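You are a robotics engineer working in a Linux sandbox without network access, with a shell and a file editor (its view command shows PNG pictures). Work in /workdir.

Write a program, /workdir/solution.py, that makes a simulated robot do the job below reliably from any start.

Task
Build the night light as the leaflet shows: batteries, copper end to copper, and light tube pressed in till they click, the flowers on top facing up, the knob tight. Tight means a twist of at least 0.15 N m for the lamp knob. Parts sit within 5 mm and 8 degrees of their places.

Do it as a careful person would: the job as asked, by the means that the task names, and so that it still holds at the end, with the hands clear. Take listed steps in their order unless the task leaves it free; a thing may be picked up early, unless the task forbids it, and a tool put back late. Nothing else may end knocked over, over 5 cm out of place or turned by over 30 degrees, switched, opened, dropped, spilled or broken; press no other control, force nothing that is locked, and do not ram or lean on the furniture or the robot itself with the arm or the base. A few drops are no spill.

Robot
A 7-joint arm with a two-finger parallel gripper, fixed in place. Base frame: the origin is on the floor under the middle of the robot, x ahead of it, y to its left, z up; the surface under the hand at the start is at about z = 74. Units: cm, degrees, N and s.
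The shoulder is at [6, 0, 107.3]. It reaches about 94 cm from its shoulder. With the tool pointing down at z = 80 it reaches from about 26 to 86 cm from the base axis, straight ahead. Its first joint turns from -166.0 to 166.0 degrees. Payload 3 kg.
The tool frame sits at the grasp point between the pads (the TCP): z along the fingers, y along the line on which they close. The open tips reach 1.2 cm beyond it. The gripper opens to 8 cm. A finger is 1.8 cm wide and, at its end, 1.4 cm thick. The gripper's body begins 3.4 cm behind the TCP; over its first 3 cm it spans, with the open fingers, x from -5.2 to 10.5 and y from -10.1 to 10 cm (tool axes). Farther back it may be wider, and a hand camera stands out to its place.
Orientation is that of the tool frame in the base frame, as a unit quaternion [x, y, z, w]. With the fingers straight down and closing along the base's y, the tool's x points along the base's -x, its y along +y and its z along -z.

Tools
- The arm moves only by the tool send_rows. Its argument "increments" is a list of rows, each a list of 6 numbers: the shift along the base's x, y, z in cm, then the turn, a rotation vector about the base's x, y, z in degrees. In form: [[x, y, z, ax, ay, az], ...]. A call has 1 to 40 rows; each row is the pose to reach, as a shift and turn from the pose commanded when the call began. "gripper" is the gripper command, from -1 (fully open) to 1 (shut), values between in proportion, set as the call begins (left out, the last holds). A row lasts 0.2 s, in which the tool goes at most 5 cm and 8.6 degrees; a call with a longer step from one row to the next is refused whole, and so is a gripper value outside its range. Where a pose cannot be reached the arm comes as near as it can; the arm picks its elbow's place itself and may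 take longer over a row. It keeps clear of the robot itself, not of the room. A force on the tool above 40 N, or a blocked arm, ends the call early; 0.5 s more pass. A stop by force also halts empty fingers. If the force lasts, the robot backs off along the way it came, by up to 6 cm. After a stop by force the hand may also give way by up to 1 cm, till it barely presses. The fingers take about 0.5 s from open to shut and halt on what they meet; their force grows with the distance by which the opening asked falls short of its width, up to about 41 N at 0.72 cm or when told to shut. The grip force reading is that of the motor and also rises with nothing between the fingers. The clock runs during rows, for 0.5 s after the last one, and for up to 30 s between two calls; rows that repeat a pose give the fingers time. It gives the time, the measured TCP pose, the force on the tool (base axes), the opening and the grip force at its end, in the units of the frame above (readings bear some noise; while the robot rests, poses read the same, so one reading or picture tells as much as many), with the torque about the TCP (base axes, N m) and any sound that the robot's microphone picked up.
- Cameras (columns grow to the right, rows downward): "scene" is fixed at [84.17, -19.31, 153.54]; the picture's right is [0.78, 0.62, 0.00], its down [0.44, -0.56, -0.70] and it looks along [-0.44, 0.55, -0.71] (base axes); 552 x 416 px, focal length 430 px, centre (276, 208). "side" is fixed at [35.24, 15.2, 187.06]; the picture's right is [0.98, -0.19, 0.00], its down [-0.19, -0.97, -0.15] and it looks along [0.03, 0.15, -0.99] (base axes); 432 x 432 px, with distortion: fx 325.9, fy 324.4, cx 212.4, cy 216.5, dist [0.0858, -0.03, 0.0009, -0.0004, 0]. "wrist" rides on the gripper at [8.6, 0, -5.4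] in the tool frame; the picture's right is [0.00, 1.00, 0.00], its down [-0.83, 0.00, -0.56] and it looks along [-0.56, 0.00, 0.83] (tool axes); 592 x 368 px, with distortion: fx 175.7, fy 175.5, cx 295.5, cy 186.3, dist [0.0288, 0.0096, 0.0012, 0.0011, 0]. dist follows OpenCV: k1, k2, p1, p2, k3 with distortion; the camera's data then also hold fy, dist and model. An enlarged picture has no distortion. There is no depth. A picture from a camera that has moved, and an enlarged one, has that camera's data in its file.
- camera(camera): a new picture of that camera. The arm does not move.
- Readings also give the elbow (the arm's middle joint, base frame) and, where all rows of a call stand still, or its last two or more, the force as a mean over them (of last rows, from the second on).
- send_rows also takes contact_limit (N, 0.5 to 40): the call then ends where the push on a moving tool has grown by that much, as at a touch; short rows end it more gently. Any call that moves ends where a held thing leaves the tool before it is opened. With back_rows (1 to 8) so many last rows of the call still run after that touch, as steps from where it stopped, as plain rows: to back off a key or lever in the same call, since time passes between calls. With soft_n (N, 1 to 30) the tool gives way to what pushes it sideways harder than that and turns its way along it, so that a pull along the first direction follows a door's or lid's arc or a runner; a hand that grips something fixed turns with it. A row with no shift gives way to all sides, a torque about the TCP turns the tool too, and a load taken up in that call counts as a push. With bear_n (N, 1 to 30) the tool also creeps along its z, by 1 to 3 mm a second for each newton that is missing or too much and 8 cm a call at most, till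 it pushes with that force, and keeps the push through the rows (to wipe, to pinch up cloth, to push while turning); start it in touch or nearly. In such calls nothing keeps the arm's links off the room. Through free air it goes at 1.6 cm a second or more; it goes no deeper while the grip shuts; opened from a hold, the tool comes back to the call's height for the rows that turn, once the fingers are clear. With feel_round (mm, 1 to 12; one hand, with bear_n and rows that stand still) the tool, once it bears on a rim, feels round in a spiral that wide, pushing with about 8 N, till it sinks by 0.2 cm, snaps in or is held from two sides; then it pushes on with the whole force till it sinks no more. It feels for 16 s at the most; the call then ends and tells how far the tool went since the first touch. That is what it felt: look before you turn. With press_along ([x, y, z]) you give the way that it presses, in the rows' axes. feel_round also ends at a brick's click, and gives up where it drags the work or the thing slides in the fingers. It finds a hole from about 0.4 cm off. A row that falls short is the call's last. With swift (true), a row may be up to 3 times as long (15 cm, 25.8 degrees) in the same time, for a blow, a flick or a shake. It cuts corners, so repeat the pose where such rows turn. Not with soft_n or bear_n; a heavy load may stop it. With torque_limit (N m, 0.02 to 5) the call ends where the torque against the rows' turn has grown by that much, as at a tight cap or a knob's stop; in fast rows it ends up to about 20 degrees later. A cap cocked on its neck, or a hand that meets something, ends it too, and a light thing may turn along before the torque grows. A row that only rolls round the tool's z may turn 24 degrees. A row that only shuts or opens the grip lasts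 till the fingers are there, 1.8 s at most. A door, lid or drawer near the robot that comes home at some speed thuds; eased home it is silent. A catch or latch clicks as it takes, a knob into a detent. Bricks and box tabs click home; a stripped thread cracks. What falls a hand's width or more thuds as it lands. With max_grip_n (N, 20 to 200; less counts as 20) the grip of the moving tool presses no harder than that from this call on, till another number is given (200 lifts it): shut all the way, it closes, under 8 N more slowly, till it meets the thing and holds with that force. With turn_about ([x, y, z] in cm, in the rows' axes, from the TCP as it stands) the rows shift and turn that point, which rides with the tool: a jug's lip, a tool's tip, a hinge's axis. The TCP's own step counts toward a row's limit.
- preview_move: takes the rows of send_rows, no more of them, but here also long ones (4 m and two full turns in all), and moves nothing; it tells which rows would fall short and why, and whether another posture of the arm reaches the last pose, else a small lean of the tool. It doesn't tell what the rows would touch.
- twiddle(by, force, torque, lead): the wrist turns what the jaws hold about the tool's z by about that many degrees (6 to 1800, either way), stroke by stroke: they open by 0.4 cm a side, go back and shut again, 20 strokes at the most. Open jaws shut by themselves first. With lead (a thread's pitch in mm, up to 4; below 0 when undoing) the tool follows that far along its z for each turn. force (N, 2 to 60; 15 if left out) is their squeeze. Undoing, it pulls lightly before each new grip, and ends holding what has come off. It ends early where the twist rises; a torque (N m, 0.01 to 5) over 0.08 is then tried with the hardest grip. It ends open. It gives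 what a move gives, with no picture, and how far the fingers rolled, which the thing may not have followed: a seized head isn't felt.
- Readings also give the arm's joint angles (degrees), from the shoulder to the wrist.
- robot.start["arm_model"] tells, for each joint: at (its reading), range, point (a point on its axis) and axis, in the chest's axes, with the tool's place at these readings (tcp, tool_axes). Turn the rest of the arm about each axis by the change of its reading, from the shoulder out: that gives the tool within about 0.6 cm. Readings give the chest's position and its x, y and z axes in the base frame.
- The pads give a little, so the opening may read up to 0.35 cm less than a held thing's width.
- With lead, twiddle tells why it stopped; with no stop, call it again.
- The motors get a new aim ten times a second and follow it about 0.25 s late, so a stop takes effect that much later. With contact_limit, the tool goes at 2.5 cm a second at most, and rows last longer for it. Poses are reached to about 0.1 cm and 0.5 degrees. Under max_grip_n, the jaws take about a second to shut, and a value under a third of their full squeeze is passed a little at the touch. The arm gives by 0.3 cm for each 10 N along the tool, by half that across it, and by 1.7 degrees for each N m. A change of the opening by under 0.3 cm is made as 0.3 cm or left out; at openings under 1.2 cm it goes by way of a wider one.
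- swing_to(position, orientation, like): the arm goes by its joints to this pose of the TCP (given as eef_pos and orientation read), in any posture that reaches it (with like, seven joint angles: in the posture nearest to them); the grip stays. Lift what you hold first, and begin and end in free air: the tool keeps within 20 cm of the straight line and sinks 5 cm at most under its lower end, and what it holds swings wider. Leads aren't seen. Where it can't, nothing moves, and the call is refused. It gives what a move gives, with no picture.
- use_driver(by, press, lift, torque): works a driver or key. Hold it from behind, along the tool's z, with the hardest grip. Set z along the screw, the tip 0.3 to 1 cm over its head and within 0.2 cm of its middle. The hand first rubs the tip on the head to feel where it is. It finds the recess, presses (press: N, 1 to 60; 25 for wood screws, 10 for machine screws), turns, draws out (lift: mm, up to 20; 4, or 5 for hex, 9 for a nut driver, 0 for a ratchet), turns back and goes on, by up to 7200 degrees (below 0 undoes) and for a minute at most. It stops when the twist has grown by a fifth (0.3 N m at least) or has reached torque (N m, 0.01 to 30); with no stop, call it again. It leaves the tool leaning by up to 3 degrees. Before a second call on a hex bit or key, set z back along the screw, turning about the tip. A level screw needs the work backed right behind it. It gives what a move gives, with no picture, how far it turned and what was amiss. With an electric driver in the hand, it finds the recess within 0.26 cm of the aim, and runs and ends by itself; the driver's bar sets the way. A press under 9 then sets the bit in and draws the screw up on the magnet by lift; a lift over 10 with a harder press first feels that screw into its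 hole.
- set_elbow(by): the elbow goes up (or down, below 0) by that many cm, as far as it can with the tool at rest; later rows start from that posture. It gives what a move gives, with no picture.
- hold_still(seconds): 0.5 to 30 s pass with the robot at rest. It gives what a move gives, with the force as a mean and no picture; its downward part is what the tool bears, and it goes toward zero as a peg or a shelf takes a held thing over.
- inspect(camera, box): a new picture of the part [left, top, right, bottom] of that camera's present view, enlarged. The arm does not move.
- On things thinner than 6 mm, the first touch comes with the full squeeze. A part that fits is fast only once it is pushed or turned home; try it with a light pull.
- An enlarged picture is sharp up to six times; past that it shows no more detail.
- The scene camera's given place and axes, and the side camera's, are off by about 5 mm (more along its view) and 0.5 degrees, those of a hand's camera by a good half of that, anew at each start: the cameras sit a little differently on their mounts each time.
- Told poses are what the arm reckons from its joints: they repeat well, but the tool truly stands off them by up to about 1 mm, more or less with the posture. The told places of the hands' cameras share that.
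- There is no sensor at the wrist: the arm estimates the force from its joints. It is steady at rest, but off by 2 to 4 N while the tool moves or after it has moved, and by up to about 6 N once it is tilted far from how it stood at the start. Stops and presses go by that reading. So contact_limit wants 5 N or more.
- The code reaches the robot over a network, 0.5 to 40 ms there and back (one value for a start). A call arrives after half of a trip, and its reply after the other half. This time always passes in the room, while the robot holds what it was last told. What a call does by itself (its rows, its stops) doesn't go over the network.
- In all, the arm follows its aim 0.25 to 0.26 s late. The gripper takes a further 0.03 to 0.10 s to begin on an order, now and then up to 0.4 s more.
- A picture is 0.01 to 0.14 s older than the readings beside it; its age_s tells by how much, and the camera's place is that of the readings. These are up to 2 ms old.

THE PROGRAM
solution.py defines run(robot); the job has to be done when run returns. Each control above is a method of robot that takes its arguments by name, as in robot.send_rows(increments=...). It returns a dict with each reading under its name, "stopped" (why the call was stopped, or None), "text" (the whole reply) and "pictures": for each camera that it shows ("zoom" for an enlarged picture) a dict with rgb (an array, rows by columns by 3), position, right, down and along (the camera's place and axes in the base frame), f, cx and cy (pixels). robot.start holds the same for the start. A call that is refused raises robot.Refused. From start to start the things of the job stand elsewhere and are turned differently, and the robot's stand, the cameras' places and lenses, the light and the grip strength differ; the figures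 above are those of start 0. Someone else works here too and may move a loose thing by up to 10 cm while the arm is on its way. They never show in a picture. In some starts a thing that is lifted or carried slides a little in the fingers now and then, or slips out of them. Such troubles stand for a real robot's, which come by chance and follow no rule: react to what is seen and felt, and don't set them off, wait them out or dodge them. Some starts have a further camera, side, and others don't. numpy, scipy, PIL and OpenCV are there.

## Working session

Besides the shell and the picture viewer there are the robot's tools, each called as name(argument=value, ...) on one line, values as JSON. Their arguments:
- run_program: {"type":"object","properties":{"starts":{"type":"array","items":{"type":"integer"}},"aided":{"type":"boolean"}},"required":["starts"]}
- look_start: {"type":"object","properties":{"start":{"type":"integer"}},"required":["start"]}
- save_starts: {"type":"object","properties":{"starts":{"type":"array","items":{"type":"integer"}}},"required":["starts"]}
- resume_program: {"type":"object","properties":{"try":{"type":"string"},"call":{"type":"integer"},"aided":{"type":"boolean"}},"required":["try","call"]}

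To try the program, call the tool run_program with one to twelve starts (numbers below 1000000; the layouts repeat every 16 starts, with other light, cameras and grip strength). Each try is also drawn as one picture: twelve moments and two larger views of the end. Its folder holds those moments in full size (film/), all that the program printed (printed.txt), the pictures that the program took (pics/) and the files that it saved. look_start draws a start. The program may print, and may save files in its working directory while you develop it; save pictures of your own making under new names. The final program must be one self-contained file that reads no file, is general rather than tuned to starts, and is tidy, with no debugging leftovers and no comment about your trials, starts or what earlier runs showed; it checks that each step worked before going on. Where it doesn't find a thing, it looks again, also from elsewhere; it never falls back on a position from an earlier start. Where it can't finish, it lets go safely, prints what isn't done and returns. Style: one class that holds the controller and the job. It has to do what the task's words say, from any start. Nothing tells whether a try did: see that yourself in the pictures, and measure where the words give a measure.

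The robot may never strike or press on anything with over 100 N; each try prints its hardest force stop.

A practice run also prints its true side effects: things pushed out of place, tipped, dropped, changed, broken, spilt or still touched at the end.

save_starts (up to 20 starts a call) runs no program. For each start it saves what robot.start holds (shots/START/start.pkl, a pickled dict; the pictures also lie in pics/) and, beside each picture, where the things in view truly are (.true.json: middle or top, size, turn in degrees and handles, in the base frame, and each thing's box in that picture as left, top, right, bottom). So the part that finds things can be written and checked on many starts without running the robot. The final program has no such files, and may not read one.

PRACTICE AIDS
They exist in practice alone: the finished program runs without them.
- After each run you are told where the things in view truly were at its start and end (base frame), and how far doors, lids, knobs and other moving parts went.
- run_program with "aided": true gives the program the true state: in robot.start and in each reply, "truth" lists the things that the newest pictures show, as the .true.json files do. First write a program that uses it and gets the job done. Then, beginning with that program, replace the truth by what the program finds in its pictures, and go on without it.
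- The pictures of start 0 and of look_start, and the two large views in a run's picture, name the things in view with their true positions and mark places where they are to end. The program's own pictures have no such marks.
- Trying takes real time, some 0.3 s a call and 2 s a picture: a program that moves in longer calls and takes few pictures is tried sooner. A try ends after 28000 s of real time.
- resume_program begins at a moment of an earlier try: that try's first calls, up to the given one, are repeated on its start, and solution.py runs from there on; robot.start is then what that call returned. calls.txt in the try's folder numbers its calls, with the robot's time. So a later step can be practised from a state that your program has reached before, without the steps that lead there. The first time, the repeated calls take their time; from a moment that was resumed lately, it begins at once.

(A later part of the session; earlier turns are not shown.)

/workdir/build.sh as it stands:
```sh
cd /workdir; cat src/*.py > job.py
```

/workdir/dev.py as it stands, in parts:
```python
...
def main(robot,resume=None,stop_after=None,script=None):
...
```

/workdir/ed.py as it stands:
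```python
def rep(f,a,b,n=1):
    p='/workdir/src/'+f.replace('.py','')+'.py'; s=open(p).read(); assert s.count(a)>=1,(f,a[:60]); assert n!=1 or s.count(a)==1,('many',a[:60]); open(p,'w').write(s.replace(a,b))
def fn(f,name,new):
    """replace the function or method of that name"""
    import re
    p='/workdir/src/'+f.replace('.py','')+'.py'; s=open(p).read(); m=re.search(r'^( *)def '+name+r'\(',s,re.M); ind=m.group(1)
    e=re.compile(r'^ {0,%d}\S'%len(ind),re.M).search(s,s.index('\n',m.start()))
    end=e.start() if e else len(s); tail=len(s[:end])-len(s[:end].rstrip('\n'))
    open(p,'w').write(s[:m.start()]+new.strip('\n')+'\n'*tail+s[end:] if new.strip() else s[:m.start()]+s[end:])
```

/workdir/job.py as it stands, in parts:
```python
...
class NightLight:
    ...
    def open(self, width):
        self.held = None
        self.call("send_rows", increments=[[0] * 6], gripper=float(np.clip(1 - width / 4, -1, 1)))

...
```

```bash
cd /workdir && sed -n 276,460p src/g_job.py
```

```text
        wide = self.look()
        for name in names:
            T = self.spot(wide, STEP[name].kind, half)
            if T is not None:
                self.remember(name, T)

    def find_lamp(self, bearing):
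        kind, before = lamp_kind(len(self.built)), self.lamp
        for _ in self.tour(bearing, (0, -15, 15, -35, 35)):
            self.lamp = None
            T = self.spot(self.look(), kind)
            self.lamp = before if T is None else T
            if T is not None:
                return
        raise RuntimeError("the lamp's foot is not to be seen")

    def find_discs(self):
        """Looks for the rack from the present station and measures it from in front. Tells whether it did."""
        rack, cover = find_rack(self.look(), self.lamp[:3, 3] - self.arm.points[0])
        if cover < 0.35:
            return False
        for _ in self.visit(self.viewpoints(rack[:3, 3], 38)):
            view = self.look(rack[:3, 3] - 2 * rack[:3, 2], 19)
            rough = find_rack(view, -rack[:3, 2])[0]
            starts = [nudged(T, [x, 0, z, 0, 0, 0]) for T in (rack, rough) if T is not None
                      for x in (-1, 1) for z in (-1, 0, 1)]
            spread = [1.5, 0.1, 1.5, 0.1, 6, 0.01]
            T = best_fit([view], rack_edges, starts, spread, 1.0)[0]
            starts = [T @ pose(None, k * DISC_SPACING * Z) for k in (-1, 0, 1)]
            T, sure = best_fit([view], rack_edges, starts, spread, 0.6)
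            if sure > PLAIN:
                self.slots = rack_discs(T)
                for name, disc in zip(DISCS, self.slots):
                    self.holders[name] = carry(disc, lattice(np.linspace(-5, 5, 15), (-4.4,), (-1, 0, 1)))
                    self.remember(name, disc)
                return True
        return False

    def survey(self):
        """Finds the foot, the leaflet and the parts, beginning where the fixed camera looks at the table.

        Small parts that do not show yet are sought in their turn.
        """
        scene, base = make_view(self.robot.start["pictures"]["scene"], np.eye(4), 1), self.arm.points[0] * (1, 1, 0)
        bearing = heading(at_height(scene, scene.centre, TABLE) - base)
        self.calibrate(bearing)
        self.find_lamp(bearing)
        bearing, boards = self.bearing(self.lamp), []
        for _ in self.tour(bearing, (0, 12, -12)):
            boards.append(find_leaflet(self.look(), self.lamp[:3, 3], bearing))
            self.leaflet = max(boards, key=lambda board: board[1])[0]
            if boards[-1][1] > PLAIN:
                break
        if not (self.slots or any(self.find_discs() for _ in self.tour(bearing))):
            raise RuntimeError("the discs are not to be seen")
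        for _ in self.tour(bearing):
            self.spot_parts([part.name for part in STEPS if part.name not in self.loose], 34)
            if len(self.loose) == len(STEPS):
                break
        for name in ("tube", "red ring"):
            if name not in self.loose:
                self.search(name)

    def search(self, name):
        """Looks for a part in its holder, round where it last was, then from all the stations."""
        if name in self.homes:
            for _ in islice(self.visit(self.viewpoints(self.homes[name][:3, 3], 26)), 2):
                self.loose[name] = self.homes[name]
                if self.remeasure(name, True):
                    return
        if name in self.last_seen:
            place = np.r_[self.last_seen[name][:2, 3], MAT]
            for _ in islice(self.visit(self.viewpoints(place, 34)), 3):
                self.spot_parts([name], 24)
                if name in self.loose:
                    return
        stances = ((50, 0, 0), (78, 180, 25), (66, 0, 0), (56, 80, 0), (64, -90, 0))
        for _ in self.visit(self.station(self.bearing(self.lamp) + offset, *stance)
                            for stance in stances for offset in (-35, 0, 30)):
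            self.spot_parts([name])
            if name in self.loose:
                return
        raise RuntimeError("it is not to be seen")

    def remeasure(self, name, afresh):
        """Measures a loose part from where the hand is; afresh, it may also lie another way or a little aside."""
        kind, T = STEP[name].kind, self.loose.pop(name)
        shape = kind.shape
        middle, size = extent(shape, T)
        view = self.look(middle, size + (2.5 if afresh else 1.2))
        found = [measure([view], kind, [T], 0.6 if afresh else 0.25)]
        if afresh and shape is DISC:
            if found[0][1] < PLAIN:
                found.append(measure([view], kind, list(leaning(T)), 0.8))
        elif afresh:
            found += [recognise(view, kind, spot) for spot in self.candidates(view, kind, middle, 4 + 2 * size)[:2]]
        T, sure = max(found, key=lambda f: f[1])
        if sure > SURE:
            self.remember(name, grounded(view, kind, T))
        return sure > SURE

    def measure_lamp(self):
        """Measures the lamp from where the hand is, and tells whether it stands about where it stood."""
        kind = lamp_kind(len(self.built))
        view = self.look(carry(self.lamp, (kind.anchor[2] + kind.shape.high) / 2 * Z), 7.0)
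        if self.held and self.held.kind.shape is not DISC:
            view.screens.append((self.tool @ self.in_hand, [bounds(self.held.kind.shape)]))
        upright = pose(turn(Z, heading(self.lamp[:3, 0])), [*self.lamp[:2, 3], TABLE])
        T, sure = best_fit([view], edges_of(kind.shape, segments=kind.segments), [upright],
                           [0.4, 0.4, 0.1, kind.tilt, kind.tilt, kind.spin], 0.5)
        if sure > SURE:
            self.lamp = T
        return sure > SURE

    def measure_held(self):
        """Measures how the part sits in the fingers. Returns how far that is from what was thought, or None."""
        before, tool, shape = self.in_hand, self.tool, self.held.kind.shape
        if shape is DISC:
            ends = [rim_tangent(before[:3, 3], side) for side in (-1, 1)]
            found = [rim_overshoot(self.look(carry(tool, end), 2.6), tool, end, out) for end, out in ends]
            if None in found:
                return None
            T = shifted(before, np.linalg.lstsq([out for _, out in ends], found, rcond=1e-3)[0])
            if T[2, 3] > 5.55:      # farther out, the pads hide one end of the rim
                return None
            self.in_hand = T
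        else:
            middle, size = extent(shape, before)
            view = self.look(carry(tool, middle), size + 1.3)
            tool, edges, spread = view.told @ inv(MOUNT), edges_of(shape, before), [0.3, 0.1, 0.3, 1.5, 6, 2]
            T, sure = best_fit([view], edges, [tool], spread, 0.3)
            if sure < 0.7:
                spins = [(0, a, 0) for a in (-16, -5, 5, 16)]
                if shape is BATTERY and abs(before[1, 2]) > 0.7:    # held by its ends, it may sit askew
                    spins, spread = lattice((-6, 6), (0,), (-6, 6)), [0.3, 0.1, 0.3, 6, 0.1, 6]
                starts = [nudged(tool, [x, 0, z, *np.radians(spin)])
                          for x, z, spin in product((-0.8, 0, 0.8), (0, 0.6, 1.2), spins)]
                T, sure = max((T, sure), best_fit([view], edges, starts, spread, 0.5), key=lambda f: f[1])
            if sure < SURE:
                return None
            self.in_hand = inv(tool) @ T @ before
        return max(norm(carry(self.in_hand, h * Z) - carry(before, h * Z)) for h in (shape.low, shape.high))

    # ------------------------------------------------------------ planning

    def plan_placing(self, part, in_hand, berth, near=None):
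        """How to put the part in a berth, or None: its seat, the tool's pose there, and how far above that to let go.

        Of the seats it takes an easy one for the arm, or one that keeps the tool near the pose near.
        """
        def fits(T):
            return (lowest(T, boxes[8:]) > MAT + 0.5 and box_gap(within(nearby, T[:3, 3], 9), T, boxes[:8]) > 0.1
                    and box_gap(nearby, T, boxes[8:]) > 0.6
                    and (T[2, 2] < -0.6 or box_gap(nearby, backed(T, 4.2), boxes[8:]) > 0.3))

        points, boxes = self.obstacles(part.name), hand_boxes(span(part.kind, in_hand) + 1.1)
        nearby, outward = within(points, berth.seats[0][:3, 3], 32), turn(Z, self.bearing(berth.seats[0]))
        options, best = [], None
        for seat, tool in zip(berth.seats, np.array(berth.seats) @ inv(in_hand)):
            tool = turned(tool, seat[:3, 3], np.cross(Z, tool[:3, 2]), berth.dip)
            if tool[2, 2] > berth.steepest or (berth.by_faces and abs(in_hand[1, 2]) < 0.7):
                continue
            if near is not None:
                cost = apart(tool, near)[1] / 10 + norm((tool - near)[:2, 3]) / 3
            elif part.sort == "battery":
                cost = angle(tool[:3, 2], -Z) / 5
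            elif tool[2, 2] < -0.6:
                cost = angle(tool[:3, 2] - 0.3 * tool[:3, 0], outward @ (0.3, 0, -1)) / 15
            else:
                cost = angle(tool[:3, 2], outward @ turn(Z, 55)[:, 0]) / 25
            options.append((cost, seat, tool))
        for cost, seat, tool in sorted(options, key=lambda option: option[0]):
            if best and cost > best.cost:
                break
            over = overlooking(berth, tool)
            if not (all(fits(shifted(tool, rise * Z)) for rise in (berth.highest, berth.entry + 1))
                    and fits(over) and part_gap(nearby, over @ in_hand, part.kind.shape) > 1):
                continue
            above, release = joints_for(self.arm, over), berth.highest
            while above is not None and release > berth.rest and fits(shifted(tool, (release - 0.15) * Z)):
                release = max(berth.rest, release - 0.15)
            joints = None if above is None else joints_for(self.arm, shifted(tool, release * Z), above)
            away = None if joints is None else joints_for(self.arm, backed(shifted(tool, release * Z), 4.2), joints)
            if away is None or min(arm_gap(points, self.arm, q) for q in (joints, away)) < 1.2:
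                continue
```

```bash
cd /workdir && sed -n 460,625p src/g_job.py; for r in runs/035_* runs/042_*; do echo $r $(grep "=== do flower disc" $r/log.txt | head -1); done
```

```text
                continue
            effort = max(strain(self.arm, joints), strain(self.arm, above))
            cost += effort + (release - berth.rest) / 10
            if best is None or cost < best.cost:
                best = SimpleNamespace(cost=cost, effort=effort, berth=berth, seat=seat, tool=tool, release=release)
        return best

    def plan_grasp(self, part, T, near=None):
        """The best way to take the part at T, or None: the tool's pose and its opening, with the most room round them.

        It prefers one in which the part can go straight to its place, and one that keeps the tool near the pose near.
        """
        def rated(awkward, tool, opening, middle):
            boxes = hand_boxes(opening)
            short = max(0, ground + 0.12 - lowest(tool, boxes[:8]), MAT + 0.3 - lowest(tool, boxes[8:])) / -tool[2, 2]
            while short < 0.6 and len(shoulder) and box_gap(shoulder, backed(tool, short), boxes) < 0.1:
                short += 0.1
            tool = backed(tool, short)
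            in_hand, room = squared(kind, inv(tool) @ T), 5
            askew = np.sin(np.radians(angle(tool[:3, :3] @ in_hand[:3, 2], T[:3, 2])))
            lacking = carry(inv(tool), middle)[2] - grip_depth(kind) + askew * span(kind, in_hand) / 2
            shallow = lacking / (kind.depth + 0.2)
            cost = awkward + 2.5 * max(0, shallow)
            cost += sum(4 for miss in self.misses if np.all(np.less(apart(tool, miss), (2, 25))))
            cost += (angle(-tool[:3, 0], middle * (1, 1, 0)) / 400 if near is None
                     else min(0.8, apart(tool, near)[1] / 25))
            if shallow > 1 or cost > best.cost or not in_reach(self.arm, tool):
                return best
            shut = hand_boxes(span(kind, in_hand))
            for stop, hand in chain(((backed(tool, by), boxes) for by in (0, 1.5, 4, 9)),
                                    ((shifted(tool, by * Z), shut) for by in (0, 4))):
                room = min(room, box_gap(nearby, stop, hand))
                crowding = 2 * max(0, 1.5 - room) + 8 * max(0, 0.3 - room)
                if room < -0.6 or cost + crowding > best.cost:
                    return best
            cost += crowding + 3 * (kind.shape is not DISC and hidden(nearby, backed(tool, 4), middle))
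            if cost >= best.cost or box_gap(skin, tool, boxes[8:]) <= 0.4:
                return best
            above = joints_for(self.arm, backed(tool, 9))
            joints = None if above is None else joints_for(self.arm, tool, above)
            if joints is None or min(arm_gap(points, self.arm, q) for q in (above, joints)) < 1.2:
                return best
            hold = tuple(np.round(in_hand[:3, 2:].ravel(), 1))
            if hold not in placing:
                plan = self.plan_placing(part, in_hand, place)
                placing[hold] = 4.5 if plan is None else np.clip(plan.effort - 1, 0, 4)
            cost += max(strain(self.arm, joints), strain(self.arm, above)) + placing[hold]
            grasp = SimpleNamespace(cost=cost, awkward=awkward, tool=tool, opening=opening, middle=middle, room=room)
            return grasp if cost < best.cost else best

        kind = part.kind
        points, skin = self.obstacles(part.name), carry(T, kind.shape.skin)
        nearby, ground = within(points, carry(T, kind.grip * Z), 30), min(MAT, skin[:, 2].min())
        shoulder = skin[(np.hypot(*kind.shape.skin[:, :2].T) > kind.width / 2 + 0.2) & (part.sort == "cover")]
        place, placing, best = berth_in_lamp(part, self.lamp, self.built), {}, SimpleNamespace(cost=np.inf, room=-1)
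        for way in grasps(kind, T):
            if way[0] > min(best.cost, 7):
                break
            best = rated(*way)
        if -1 < best.room < 1 and kind.shape is not DISC:
            rough = best
            for jitter in JITTERS:
                best = rated(rough.awkward, nudged(rough.tool, jitter), rough.opening, rough.middle)
        return best if best.room > 0.1 else None

    def is_free(self, part, T):
        grasp = self.plan_grasp(part, T)
        return grasp is not None and grasp.room > 0.3 and grasp.cost < 8

    def way_out(self, part, tool):
        """A straight way over the table, for the part and the tool, to where the part could be taken; or None."""
        def is_open(way):
            return (cdist(T[:3, 3] + np.linspace(way / 4, way, 8), points).min() > part.kind.shape.radius + 0.8
                    and all(box_gap(points, shifted(tool, k * way), boxes) > 0.3 for k in (0.3, 0.6, 1))
                    and joints_for(self.arm, shifted(tool, way)) is not None)

        T, points, boxes = self.loose[part.name], self.obstacles(part.name), hand_boxes(self.reading["width"])
        ways = [way for way in np.vstack([circle(length, 0, 16) for length in (6, 9)]) if is_open(way)]
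        ways.sort(key=lambda way: norm(T[:3, 3] + way - self.arm.points[0]) / 3
                  - min(7, cdist([T[:3, 3] + way], points).min()))
        return next((way for way in ways[:8] if self.is_free(part, shifted(T, way))), None)

    def neighbour(self, part):
        """A part that lies close to this one and could be put elsewhere on the table, or None."""
        skin = carry(self.loose[part.name], part.kind.shape.skin)
        gaps = [(part_gap(skin, T, STEP[name].kind.shape), name) for name, T in self.loose.items()
                if name not in (part.name, *self.holders, *self.cleared)]
        close = [STEP[name] for gap, name in sorted(gaps) if gap < 3.5]
        return next((other for other in close if self.plan_grasp(other, self.loose[other.name])), None)

    def free_places(self, radius):
        """Places where the table shows bare all round, the roomiest first."""
        bearing = self.bearing(self.lamp)
        self.travel(self.station(bearing, 44))
        places = np.array([self.arm.points[0] * (1, 1, 0) + turn(Z, bearing + offset) @ (reach, 0, TABLE)
                           for offset, reach in product(range(-40, 41, 5), range(44, 73, 4))])
        around = np.vstack([circle(r, 0, 24) for r in np.linspace(1, radius + 3, 5)])
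        places = places[share(self.look(), places[:, None] + around, "wood") > 0.97]
        room = cdist(places[:, :2], self.obstacles()[:, :2]).min(axis=1) - radius
        return [places[i] for i in np.argsort(-room) if room[i] > 4]

    def plan_aside(self, part):
        """How to put the held part out of the hand: in its holder, on the bare table, or back where it lay."""
        kind, plans = part.kind, []
        if part.name not in self.homes:
            places = self.free_places(max(kind.shape.radius, kind.shape.high))[:4]
            plans = (self.plan_placing(part, self.in_hand, berth_on_table(kind, place, tilt))
                     for tilt in (0, 90)[part.sort == "battery":] for place in places)
        home = berth_at_home(kind, self.homes.get(part.name, self.taken_from))
        plan = next(filter(None, plans), None) or self.plan_placing(part, self.in_hand, home, self.taken_at)
        if plan is None:
            raise RuntimeError("there is no place to set it down")
        return plan

    # ------------------------------------------------------------ taking and putting

    def free_ring(self, ring):
        """With the end of the held tube in its hole, draws a ring that the discs hem in to where it can be taken."""
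        plan, before = None, None
        for _ in range(6):
            T, points = self.loose.get(ring.name), self.obstacles(ring.name)
            if T is None or T[2, 2] < 0.85 or self.is_free(ring, T):
                return
            seats = [seat for seat in spun(pose(None, carry(T, RING.high * Z) - (TUBE.low + 1.05) * Z))
                     if not hidden(points, shifted(seat @ inv(self.in_hand), 6 * Z), T[:3, 3], 2.5)]
            hole = berth(seats, 1.05, enough=0.6)
            plan = seats and self.plan_placing(self.held, self.in_hand, hole, plan and plan.tool)
            way = self.way_out(ring, plan.tool) if plan else None
            if way is None:
                return
            if before is None or apart(T, before)[0] > 1:
                self.go(overlooking(plan.berth, plan.tool))
                before = None if self.measure_held() is None else T
            else:
                if self.lower(plan, 0.15):
                    self.move(shifted(self.tool, way), 0.3, touch=8)
                    self.remember(ring.name, shifted(T, (self.tool - plan.tool)[:3, 3] * (1, 1, 0)))
                before = None
                self.rise()
            self.remeasure(ring.name, True)

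    def plan_shove(self, part, T):
        """How the shut fingertips can push the part at T away from what hems it in: their pose and their way; or None."""
        points, boxes = self.obstacles(part.name), hand_boxes(0)
        place, skin = T[:3, 3], carry(T, part.kind.shape.skin)
        nearby = within(points, place, 32)
        ways = [way for way in circle(5, 0, 24)
                if all(part_gap(nearby, shifted(T, k * way), part.kind.shape) > 0.2 for k in (0.25, 0.5, 0.75, 1))]
        ways.sort(key=lambda way: norm(place + way - self.lamp[:3, 3]) / 4
                  - cdist([place + way], nearby).min(initial=9))
        leans = [np.eye(3)] + [turn(axis, 30) for axis in circle(1, 0, 8)]
        for way, lean, yaw in product(ways, leans, (0, 180, 90, -90)):
            R = lean @ pointing_down(heading(way) + yaw)
            tips = place + unit(way) * (((skin - place) @ unit(way)).min() - 1.7 - 0.6 * (yaw % 180 > 0))
            tool = pose(R, tips - 1.2 * R[:, 2])
            tool = shifted(tool, (min(MAT, skin[:, 2].min()) + 0.35 - lowest(tool, boxes[:8])) * Z)
            down = [backed(tool, by) for by in (9, 4, 1.5, 0)]
            along = [shifted(tool, k * way) for k in (0.3, 0.6, 0.9, 1.15)]
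            if (lowest(tool, boxes[8:]) < MAT + 0.3 or any(box_gap(nearby, stop, boxes) < 0.35 for stop in down + along)
                    or any(box_gap(skin, stop, boxes) < 0.2 for stop in down)):
                continue
            postures = [joints_for(self.arm, stop) for stop in (down[0], tool, along[-1])]
            if all(q is not None and strain(self.arm, q) < 2 and arm_gap(points, self.arm, q) > 1.2 for q in postures):
                return tool, 1.15 * way
        return None

runs/035_start80 === do flower disc (state 422)
runs/035_start81 === do flower disc (state 440)
runs/035_start83 === do flower disc (state 417)
runs/035_start84 === do flower disc (state 448)
runs/035_start85 === do flower disc (state 403)
runs/035_start86 === do flower disc (state 418)
runs/035_start88 === do flower disc (state 434)
runs/035_start90 === do flower disc (state 485)
runs/035_start92 === do flower disc (state 416)
runs/035_start93 === do flower disc (state 442)
runs/035_start94 === do flower disc (state 413)
runs/035_start95 === do flower disc (state 416)
runs/042_start130 === do flower disc (state 500)
runs/042_start141 === do flower disc (state 528)
runs/042_start143 === do flower disc (state 509)
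```

```bash
cd /workdir && python3 - <<'E'
from ed import *
rep('g_job','"""How the shut fingertips can push the part at T away from what hems it in: their pose and their way; or None."""','"""How the shut fingertips can push the part at T away from what hems it in: their pose and way; or None."""')
E
sh build.sh && awk 'length>120' job.py; cat > solution.py <<'E'
import sys
sys.path.insert(0,'/workdir')
import dev
def run(robot):
    dev.main(robot,('042_start143',509),stop_after=15)
E
```

```text
(no output)
```

resume_program(try="042_start143", call=509, aided=true)

```text
start 143: the program ran to its end; ended at 771 s after 58 calls; force stops 0; side effects: none; picture: runs/043_start143/film.png
truly, at the start (base frame, cm): lamp foot middle [51.1, 52.4, 76.7], turned -55.0 degrees; battery cover middle [14.9, 76.8, 76.7], turned -15.0 degrees; red ring middle [58.3, 18.5, 75.7], turned -148.0 degrees; mirror disc middle [67.1, 6.5, 81.2], turned -45.0 degrees; orange ring middle [74.8, 38.5, 75.7], turned 147.0 degrees; mirror disc middle [71.1, 10.4, 81.2], turned -45.0 degrees; yellow ring middle [61.6, 15.1, 75.7], turned -127.0 degrees; mirror disc middle [75.1, 14.4, 81.2], turned -45.0 degrees; green ring middle [67.4, 22.7, 75.7], turned 32.0 degrees; mirror disc middle [79.1, 18.3, 81.2], turned -45.0 degrees; blue ring middle [65.4, 18.2, 75.7], turned -35.0 degrees; violet flower disc middle [83.1, 22.2, 81.2], turned -45.0 degrees; fibre washer middle [17.8, 63.9, 75.9], turned -48.0 degrees; lamp battery middle [19.0, 54.0, 75.5], turned 89.0 degrees; lamp battery middle [32.4, 65.9, 75.5], turned 41.0 degrees; light tube middle [26.0, 57.1, 81.3], turned -48.0 degrees
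truly, at the end (base frame, cm): lamp foot middle [51.1, 52.4, 76.7], turned -55.0 degrees; battery cover middle [51.1, 52.3, 77.5], turned -41.0 degrees; red ring middle [51.1, 52.3, 80.7], turned -77.0 degrees; mirror disc middle [51.0, 52.4, 81.6], turned 18.0 degrees; orange ring middle [51.1, 52.3, 82.6], turned 154.0 degrees; mirror disc middle [51.1, 52.4, 83.5], turned 18.0 degrees; yellow ring middle [51.1, 52.3, 84.5], turned -66.0 degrees; mirror disc middle [51.1, 52.3, 85.4], turned 15.0 degrees; green ring middle [51.1, 52.3, 86.4], turned 75.0 degrees; mirror disc middle [51.1, 52.4, 87.3], turned 16.0 degrees; blue ring middle [51.1, 52.4, 88.3], turned 20.0 degrees; violet flower disc middle [51.0, 52.4, 89.3], turned 99.0 degrees; fibre washer middle [51.1, 52.4, 89.4], turned -73.0 degrees; lamp battery middle [53.0, 49.7, 76.6], turned -54.0 degrees; lamp battery middle [49.2, 55.1, 76.6], turned -55.0 degrees; light tube middle [51.1, 52.4, 84.6], turned -74.0 degrees
stopped as asked
calls 567 time 770.5
```

```bash
cd /workdir; cat lg.sh; grep -n "" runs/043_start143/log.txt | cut -c1-210 | head -75
```

```text
# lg.sh RUN from to : compact log of calls from..to
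awk -v a=$2 -v b=$3 '/^ *[0-9]+ t=/{n=$1} n>=a&&n<=b' runs/$1/log.txt | grep -v "measure sure" | sed -e 's/ cpu=[0-9.]*//; s/t=None //; s/camera=wrist//; s/send_rows/rows/; s/position=//; s/, /,/g; s/  */ /g; s/\.0\([],]\)/\1/g; s/; the commanded.*//; s/box=.*//' | cut -c1-${4:-170}
1:=== do flower disc (state 509)
2: 510 t=694.4 cpu=0.5 send_rows n=1 to=[0, 0, 0, 0, 0, 0] gripper=0.52 -> p=[51.21, 52.64, 95.19] F=[0.5, 0.4, -0.2] w=1.89  
3: 511 t=698.1 cpu=0.7 swing_to position=[75.2, 17.2, 96.8] like=[16.0, 32.0, 0.0, 91.0, -13.0, 53.0, 69.0] -> p=[75.21, 17.25, 96.8] F=[-1.5, -0.6, 0.5] w=1.89  
4: 512 t=699.0 cpu=0.0 swing_to position=[75.2, 17.2, 90.8] like=[16.0, 36.0, 0.0, 92.0, -15.0, 46.0, 71.0] -> p=[75.24, 17.23, 90.88] F=[-1.6, 2.5, 0.1] w=1.89  
5: 513 t=None cpu=0.0 inspect camera=wrist box=[251.0, 86.0, 523.0, 256.0]
6:       fit0 measure score 0.79 at [83.04 22.2  81.07] axis [-0.71 -0.7   0.  ]
7:       measure sure 0.79
8:     remember flower disc [83.04 22.2  81.07] axis [-0.71 -0.7   0.  ] | ERR [-0.06 -0.   -0.13] truth yaw -45.0 tilt 90
9: 514 t=701.8 cpu=0.9 send_rows n=3 to=[6.48, 6.5, -0.12, -0.15, 0.45, -0.24] -> p=[81.73, 23.67, 90.76] F=[-1.9, -0.3, -0.5] w=1.89  
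10: 515 t=703.3 cpu=0.0 send_rows n=1 to=[0.17, -0.12, -1.18, -0.0, -0.35, -0.06] -> p=[81.79, 23.63, 89.57] F=[-1.8, -0.3, 1.8] w=1.89  
11: 516 t=704.0 cpu=0.0 send_rows n=1 to=[0.11, -0.08, 0.01, -0.16, 0.24, 0.29] -> p=[81.92, 23.54, 89.55] F=[-1.7, 2.0, -1.7] w=1.89  
12: 517 t=None cpu=0.0 inspect camera=wrist box=[173.0, 102.0, 418.0, 254.0]
13:       fit0 measure score 0.95 at [83.01 22.11 81.14] axis [-0.71 -0.7   0.01]
14:       measure sure 0.95
15:     remember flower disc [83.01 22.11 81.14] axis [-0.71 -0.7   0.01] | ERR [-0.09 -0.09 -0.06] truth yaw -45.0 tilt 90
16: 518 t=704.9 cpu=0.1 send_rows n=1 to=[0.07, -0.2, -0.88, -0.06, -0.22, -0.22] -> p=[82.02, 23.28, 88.7] F=[0.0, 0.6, 0.7] w=1.89  
17: 519 t=707.4 cpu=0.0 send_rows n=10 to=[0.51, -0.51, -3.75, -0.06, -0.22, -0.22] contact_limit=6 -> p=[82.5, 22.84, 84.93] F=[-2.9, 0.4, 0.4] w=1.89  
18: 520 t=708.3 cpu=0.0 send_rows n=1 to=[0, 0, 0, 0, 0, 0] gripper=1.0 max_grip_n=200 -> p=[82.51, 22.85, 84.93] F=[-1.9, 1.7, 0.6] w=0.07  
19: 521 t=709.9 cpu=0.0 send_rows n=5 to=[0.0, 0.0, 3.0, 0.0, 0.0, 0.0] -> p=[82.54, 22.83, 87.93] F=[-0.5, 1.0, -1.8] w=0.07  
20: 522 t=710.7 cpu=0.0 send_rows n=1 to=[0.0, 0.0, 3.0, 0.0, 0.0, 0.0] -> p=[82.53, 22.79, 90.87] F=[-1.2, 0.8, 0.8] w=0.07  
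21: 523 t=716.6 cpu=1.9 swing_to position=[44.4, 46.7, 101.3] like=[60.0, 7.0, -3.0, 136.0, -141.0, 52.0, 68.0] -> p=[44.38, 46.74, 101.25] F=[-3.3, -2.0, -3.3] w=0.07  
22: 524 t=717.8 cpu=0.0 swing_to position=[47.6, 50.6, 95.2] like=[59.0, 21.0, -3.0, 126.0, -143.0, 55.0, 71.0] -> p=[47.62, 50.59, 95.18] F=[-3.1, -1.8, -0.8] w=0.07  
23: 525 t=None cpu=0.0 inspect camera=wrist box=[215.0, 268.0, 377.0, 368.0]
24: 526 t=None cpu=0.0 inspect camera=wrist box=[227.0, 82.0, 365.0, 168.0]
25:     held flower disc moved 1.35 in_hand [0.45 0.   5.15] axis [-0. -1.  0.] | ERR [-0.08  0.18 -0.04] truth yaw 99.0 tilt 7
26: 527 t=None cpu=0.0 inspect camera=wrist box=[242.0, 114.0, 536.0, 297.0]
27:       fit0 measure_lamp score 0.63 at [50.94 52.45 73.94] axis [ 0. -0.  1.]
28:     lamp ok [50.94 52.45 73.94] yaw -55.4 tilt 0.00 | ERR [-0.16  0.05 -2.76] truth yaw -55.0 tilt 0
29: 528 t=718.9 cpu=0.2 send_rows n=1 to=[-1.39, -0.01, 1.19, -0.05, 0.03, -0.17] -> p=[46.2, 50.59, 96.4] F=[-3.2, -2.1, -2.4] w=0.07  
30: 529 t=None cpu=0.0 inspect camera=wrist box=[226.0, 245.0, 366.0, 332.0]
31: 530 t=None cpu=0.0 inspect camera=wrist box=[230.0, 71.0, 362.0, 153.0]
32:     held flower disc moved 0.06 in_hand [0.51 0.   5.12] axis [-0. -1.  0.] | ERR [-0.09  0.06  0.  ] truth yaw 98.0 tilt 7
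33: 531 t=None cpu=0.0 inspect camera=wrist box=[259.0, 104.0, 535.0, 275.0]
34:       fit0 measure_lamp score 0.64 at [50.92 52.45 73.93] axis [ 0. -0.  1.]
35:     lamp ok [50.92 52.45 73.93] yaw -55.4 tilt 0.00 | ERR [-0.18  0.05 -2.77] truth yaw -55.0 tilt 0
36: 532 t=720.2 cpu=0.2 send_rows n=2 to=[0.03, 0.06, -3.86, 0.05, 0.0, 0.36] -> p=[46.23, 50.65, 92.59] F=[-4.0, -0.9, -0.6] w=0.07  
37: 533 t=720.9 cpu=0.0 send_rows n=1 to=[-0.0, -0.0, -0.95, -0.0, 0.1, -0.11] -> p=[46.25, 50.62, 91.59] F=[-4.2, -0.5, -1.4] w=0.07  
38: 534 t=722.8 cpu=0.0 send_rows n=7 to=[0.0, 0.0, -0.29, 0.0, 0.0, 0.0] -> p=[46.25, 50.64, 91.34] F=[-4.6, -1.8, -1.4] w=0.07  
39: 535 t=724.8 cpu=0.0 send_rows n=7 to=[0.0, 0.0, -0.29, 0.0, 0.0, 0.0] -> p=[46.25, 50.67, 91.05] F=[-4.5, -4.3, -1.9] w=0.07  
40: 536 t=726.7 cpu=0.0 send_rows n=7 to=[0.0, 0.0, -0.29, 0.0, 0.0, 0.0] -> p=[46.28, 50.64, 90.69] F=[-4.3, -1.6, -1.5] w=0.07  
41: 537 t=728.6 cpu=0.0 send_rows n=7 to=[0.0, 0.0, -0.29, 0.0, 0.0, 0.0] -> p=[46.27, 50.66, 90.43] F=[-4.1, -2.1, -0.8] w=0.07  
42: 538 t=729.5 cpu=0.0 send_rows n=2 to=[-0.04, -0.01, -0.6, -0.05, 0.03, -0.17] contact_limit=6 -> p=[46.2, 50.66, 89.99] F=[-1.9, -2.2, 0.4] w=0.07  
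43:     lowered True sway 0.15 left 0.16 release 0.00 entry 1.51
44: 539 t=730.5 cpu=0.0 send_rows n=1 to=[0, 0, 0, 0, 0, 0] gripper=0.69 -> p=[46.21, 50.66, 89.89] F=[-4.0, -0.9, -1.3] w=1.27  
45: 540 t=732.4 cpu=0.0 send_rows n=7 to=[-3.71, -1.91, 0.52, 0.0, 0.0, 0.0] -> p=[42.53, 48.76, 90.37] F=[-3.7, -3.9, -3.1] w=1.27  
46: 541 t=733.5 cpu=0.0 send_rows n=3 to=[0.0, 0.0, 4.79, 0.0, 0.0, 0.0] -> p=[42.53, 48.72, 95.19] F=[-2.9, 0.2, -1.2] w=1.27  
47: 542 t=None cpu=0.0 inspect camera=wrist box=[206.0, 81.0, 482.0, 253.0]
48:       fit0 measure score 0.84 at [50.93 52.48 89.21] axis [ 0. -0.  1.]
49:       measure sure 0.84
50:=== do washer (state 542)
51: 543 t=736.0 cpu=1.5 send_rows n=1 to=[0, 0, 0, 0, 0, 0] gripper=-0.2 -> p=[42.53, 48.74, 95.18] F=[-2.9, 0.3, -1.4] w=4.77  
52: 544 t=740.8 cpu=0.9 swing_to position=[17.6, 64.0, 85.5] like=[80.0, 34.0, 0.0, 104.0, 0.0, 42.0, 10.0] -> p=[17.65, 64.0, 85.5] F=[-1.9, 1.9, -0.6] w=4.77  
53: 545 t=None cpu=0.0 inspect camera=wrist box=[231.0, 133.0, 360.0, 213.0]
54:       fit0 measure score 0.64 at [17.59 63.89 75.86] axis [ 0. -0.  1.]
55:       measure sure 0.64
56:       fit1 measure score 0.64 at [17.59 63.9  75.86] axis [ 0. -0.  1.]
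57:       measure sure 0.64
58:     remember washer [17.59 63.9  75.86] axis [ 0. -0.  1.] | ERR [-0.21 -0.   -0.04] truth yaw -48.0 tilt 0
59: 546 t=743.0 cpu=1.5 send_rows n=1 to=[0.02, -0.05, -0.38, -0.09, -0.07, -0.05] -> p=[17.64, 64.01, 85.16] F=[-2.2, 2.2, 1.3] w=4.77  
60: 547 t=746.2 cpu=0.0 send_rows n=13 to=[0.03, -0.06, -5.04, -0.09, -0.07, -0.05] contact_limit=6 -> p=[17.67, 63.91, 80.1] F=[-2.2, -0.3, 0.3] w=4.77  
61: 548 t=746.9 cpu=0.0 send_rows n=1 to=[-0.0, 0.04, 0.02, -0.07, 0.09, -0.05] -> p=[17.66, 63.94, 80.1] F=[-0.7, 1.7, 0.5] w=4.77  
62: 549 t=None cpu=0.0 inspect camera=wrist box=[237.0, 173.0, 355.0, 246.0]
63:       fit0 measure score 0.64 at [17.63 63.87 75.89] axis [ 0. -0.  1.]
64:       measure sure 0.64
65:     remember washer [17.63 63.87 75.89] axis [ 0. -0.  1.] | ERR [-0.17 -0.03 -0.01] truth yaw -48.0 tilt 0
66: 550 t=747.8 cpu=0.1 send_rows n=1 to=[0.05, -0.0, -1.25, 0.35, 0.1, -0.05] -> p=[17.79, 64.01, 78.88] F=[-2.4, 4.6, -0.7] w=4.77  
67: 551 t=749.5 cpu=0.0 send_rows n=6 to=[-0.08, -0.07, -2.23, -0.09, -0.07, 0.36] contact_limit=6 -> p=[17.69, 63.88, 76.58] F=[-2.5, 3.4, -0.7] w=4.77  
68: 552 t=750.9 cpu=0.0 send_rows n=1 to=[0, 0, 0, 0, 0, 0] gripper=1.0 max_grip_n=25 -> p=[17.69, 63.88, 76.58] F=[-2.5, 3.4, -0.7] w=2.9  
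69: 553 t=752.4 cpu=0.0 send_rows n=5 to=[0.0, 0.0, 3.0, 0.0, 0.0, 0.0] -> p=[17.69, 63.83, 79.64] F=[-1.3, 0.8, -2.2] w=2.9  
70: 554 t=753.1 cpu=0.0 send_rows n=1 to=[0.0, 0.0, 3.0, 0.0, 0.0, 0.0] -> p=[17.73, 63.89, 82.57] F=[-2.0, 0.0, 1.0] w=2.9  
71: 555 t=756.5 cpu=1.1 swing_to position=[50.9, 52.4, 101.5] like=[49.0, 28.0, -0.0, 88.0, 0.0, 64.0, 5.0] -> p=[50.76, 52.5, 101.41] F=[-2.2, 2.4, -1.5] w=2.9  
72: 556 t=758.7 cpu=0.0 swing_to position=[50.9, 52.4, 95.5] like=[49.0, 31.0, -0.0, 91.0, 0.0, 57.0, 5.0] -> p=[50.82, 52.41, 95.39] F=[-3.3, 1.7, -0.2] w=2.85  
73: 557 t=None cpu=0.0 inspect camera=wrist box=[217.0, 203.0, 375.0, 301.0]
74:       fit0 measure_held score 0.73 at [50.79 52.42 95.34] axis [-0.01 -0.01 -1.  ]
75:     held washer moved 0.1 in_hand [-0.14  0.01  0.73] axis [-0.01  0.   -1.  ] | ERR [-0.07  0.05 -0.04] truth yaw -73.0 tilt 0
```

View /workdir/runs/043_start143/film.png

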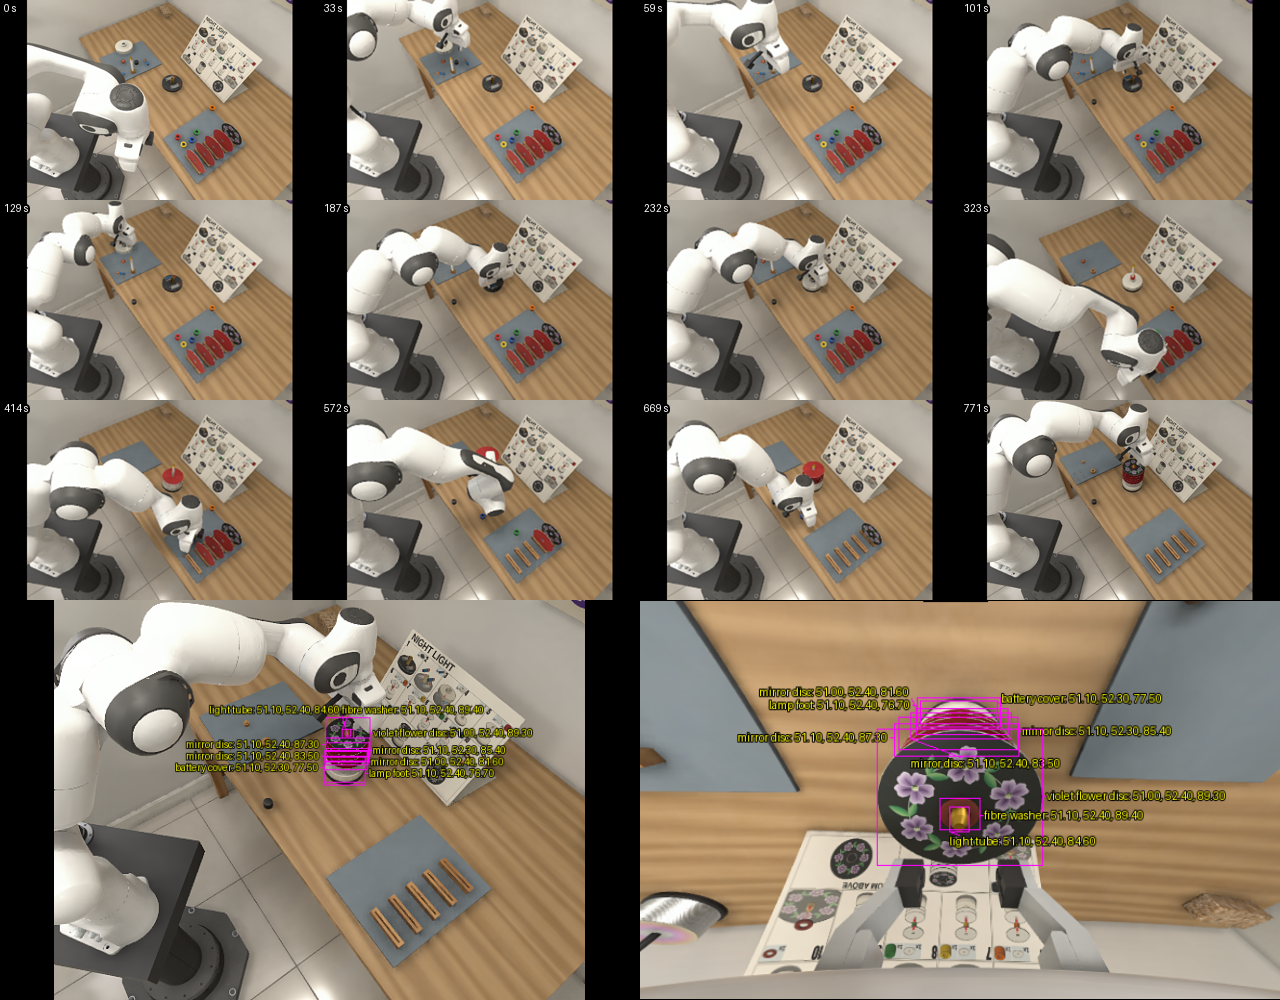

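```bash
cd /workdir && cp job.py solution.py && cp job.py final_v2.py && python3 -c "import ast;ast.parse(open('solution.py').read())"
```

```text
(no output)
```

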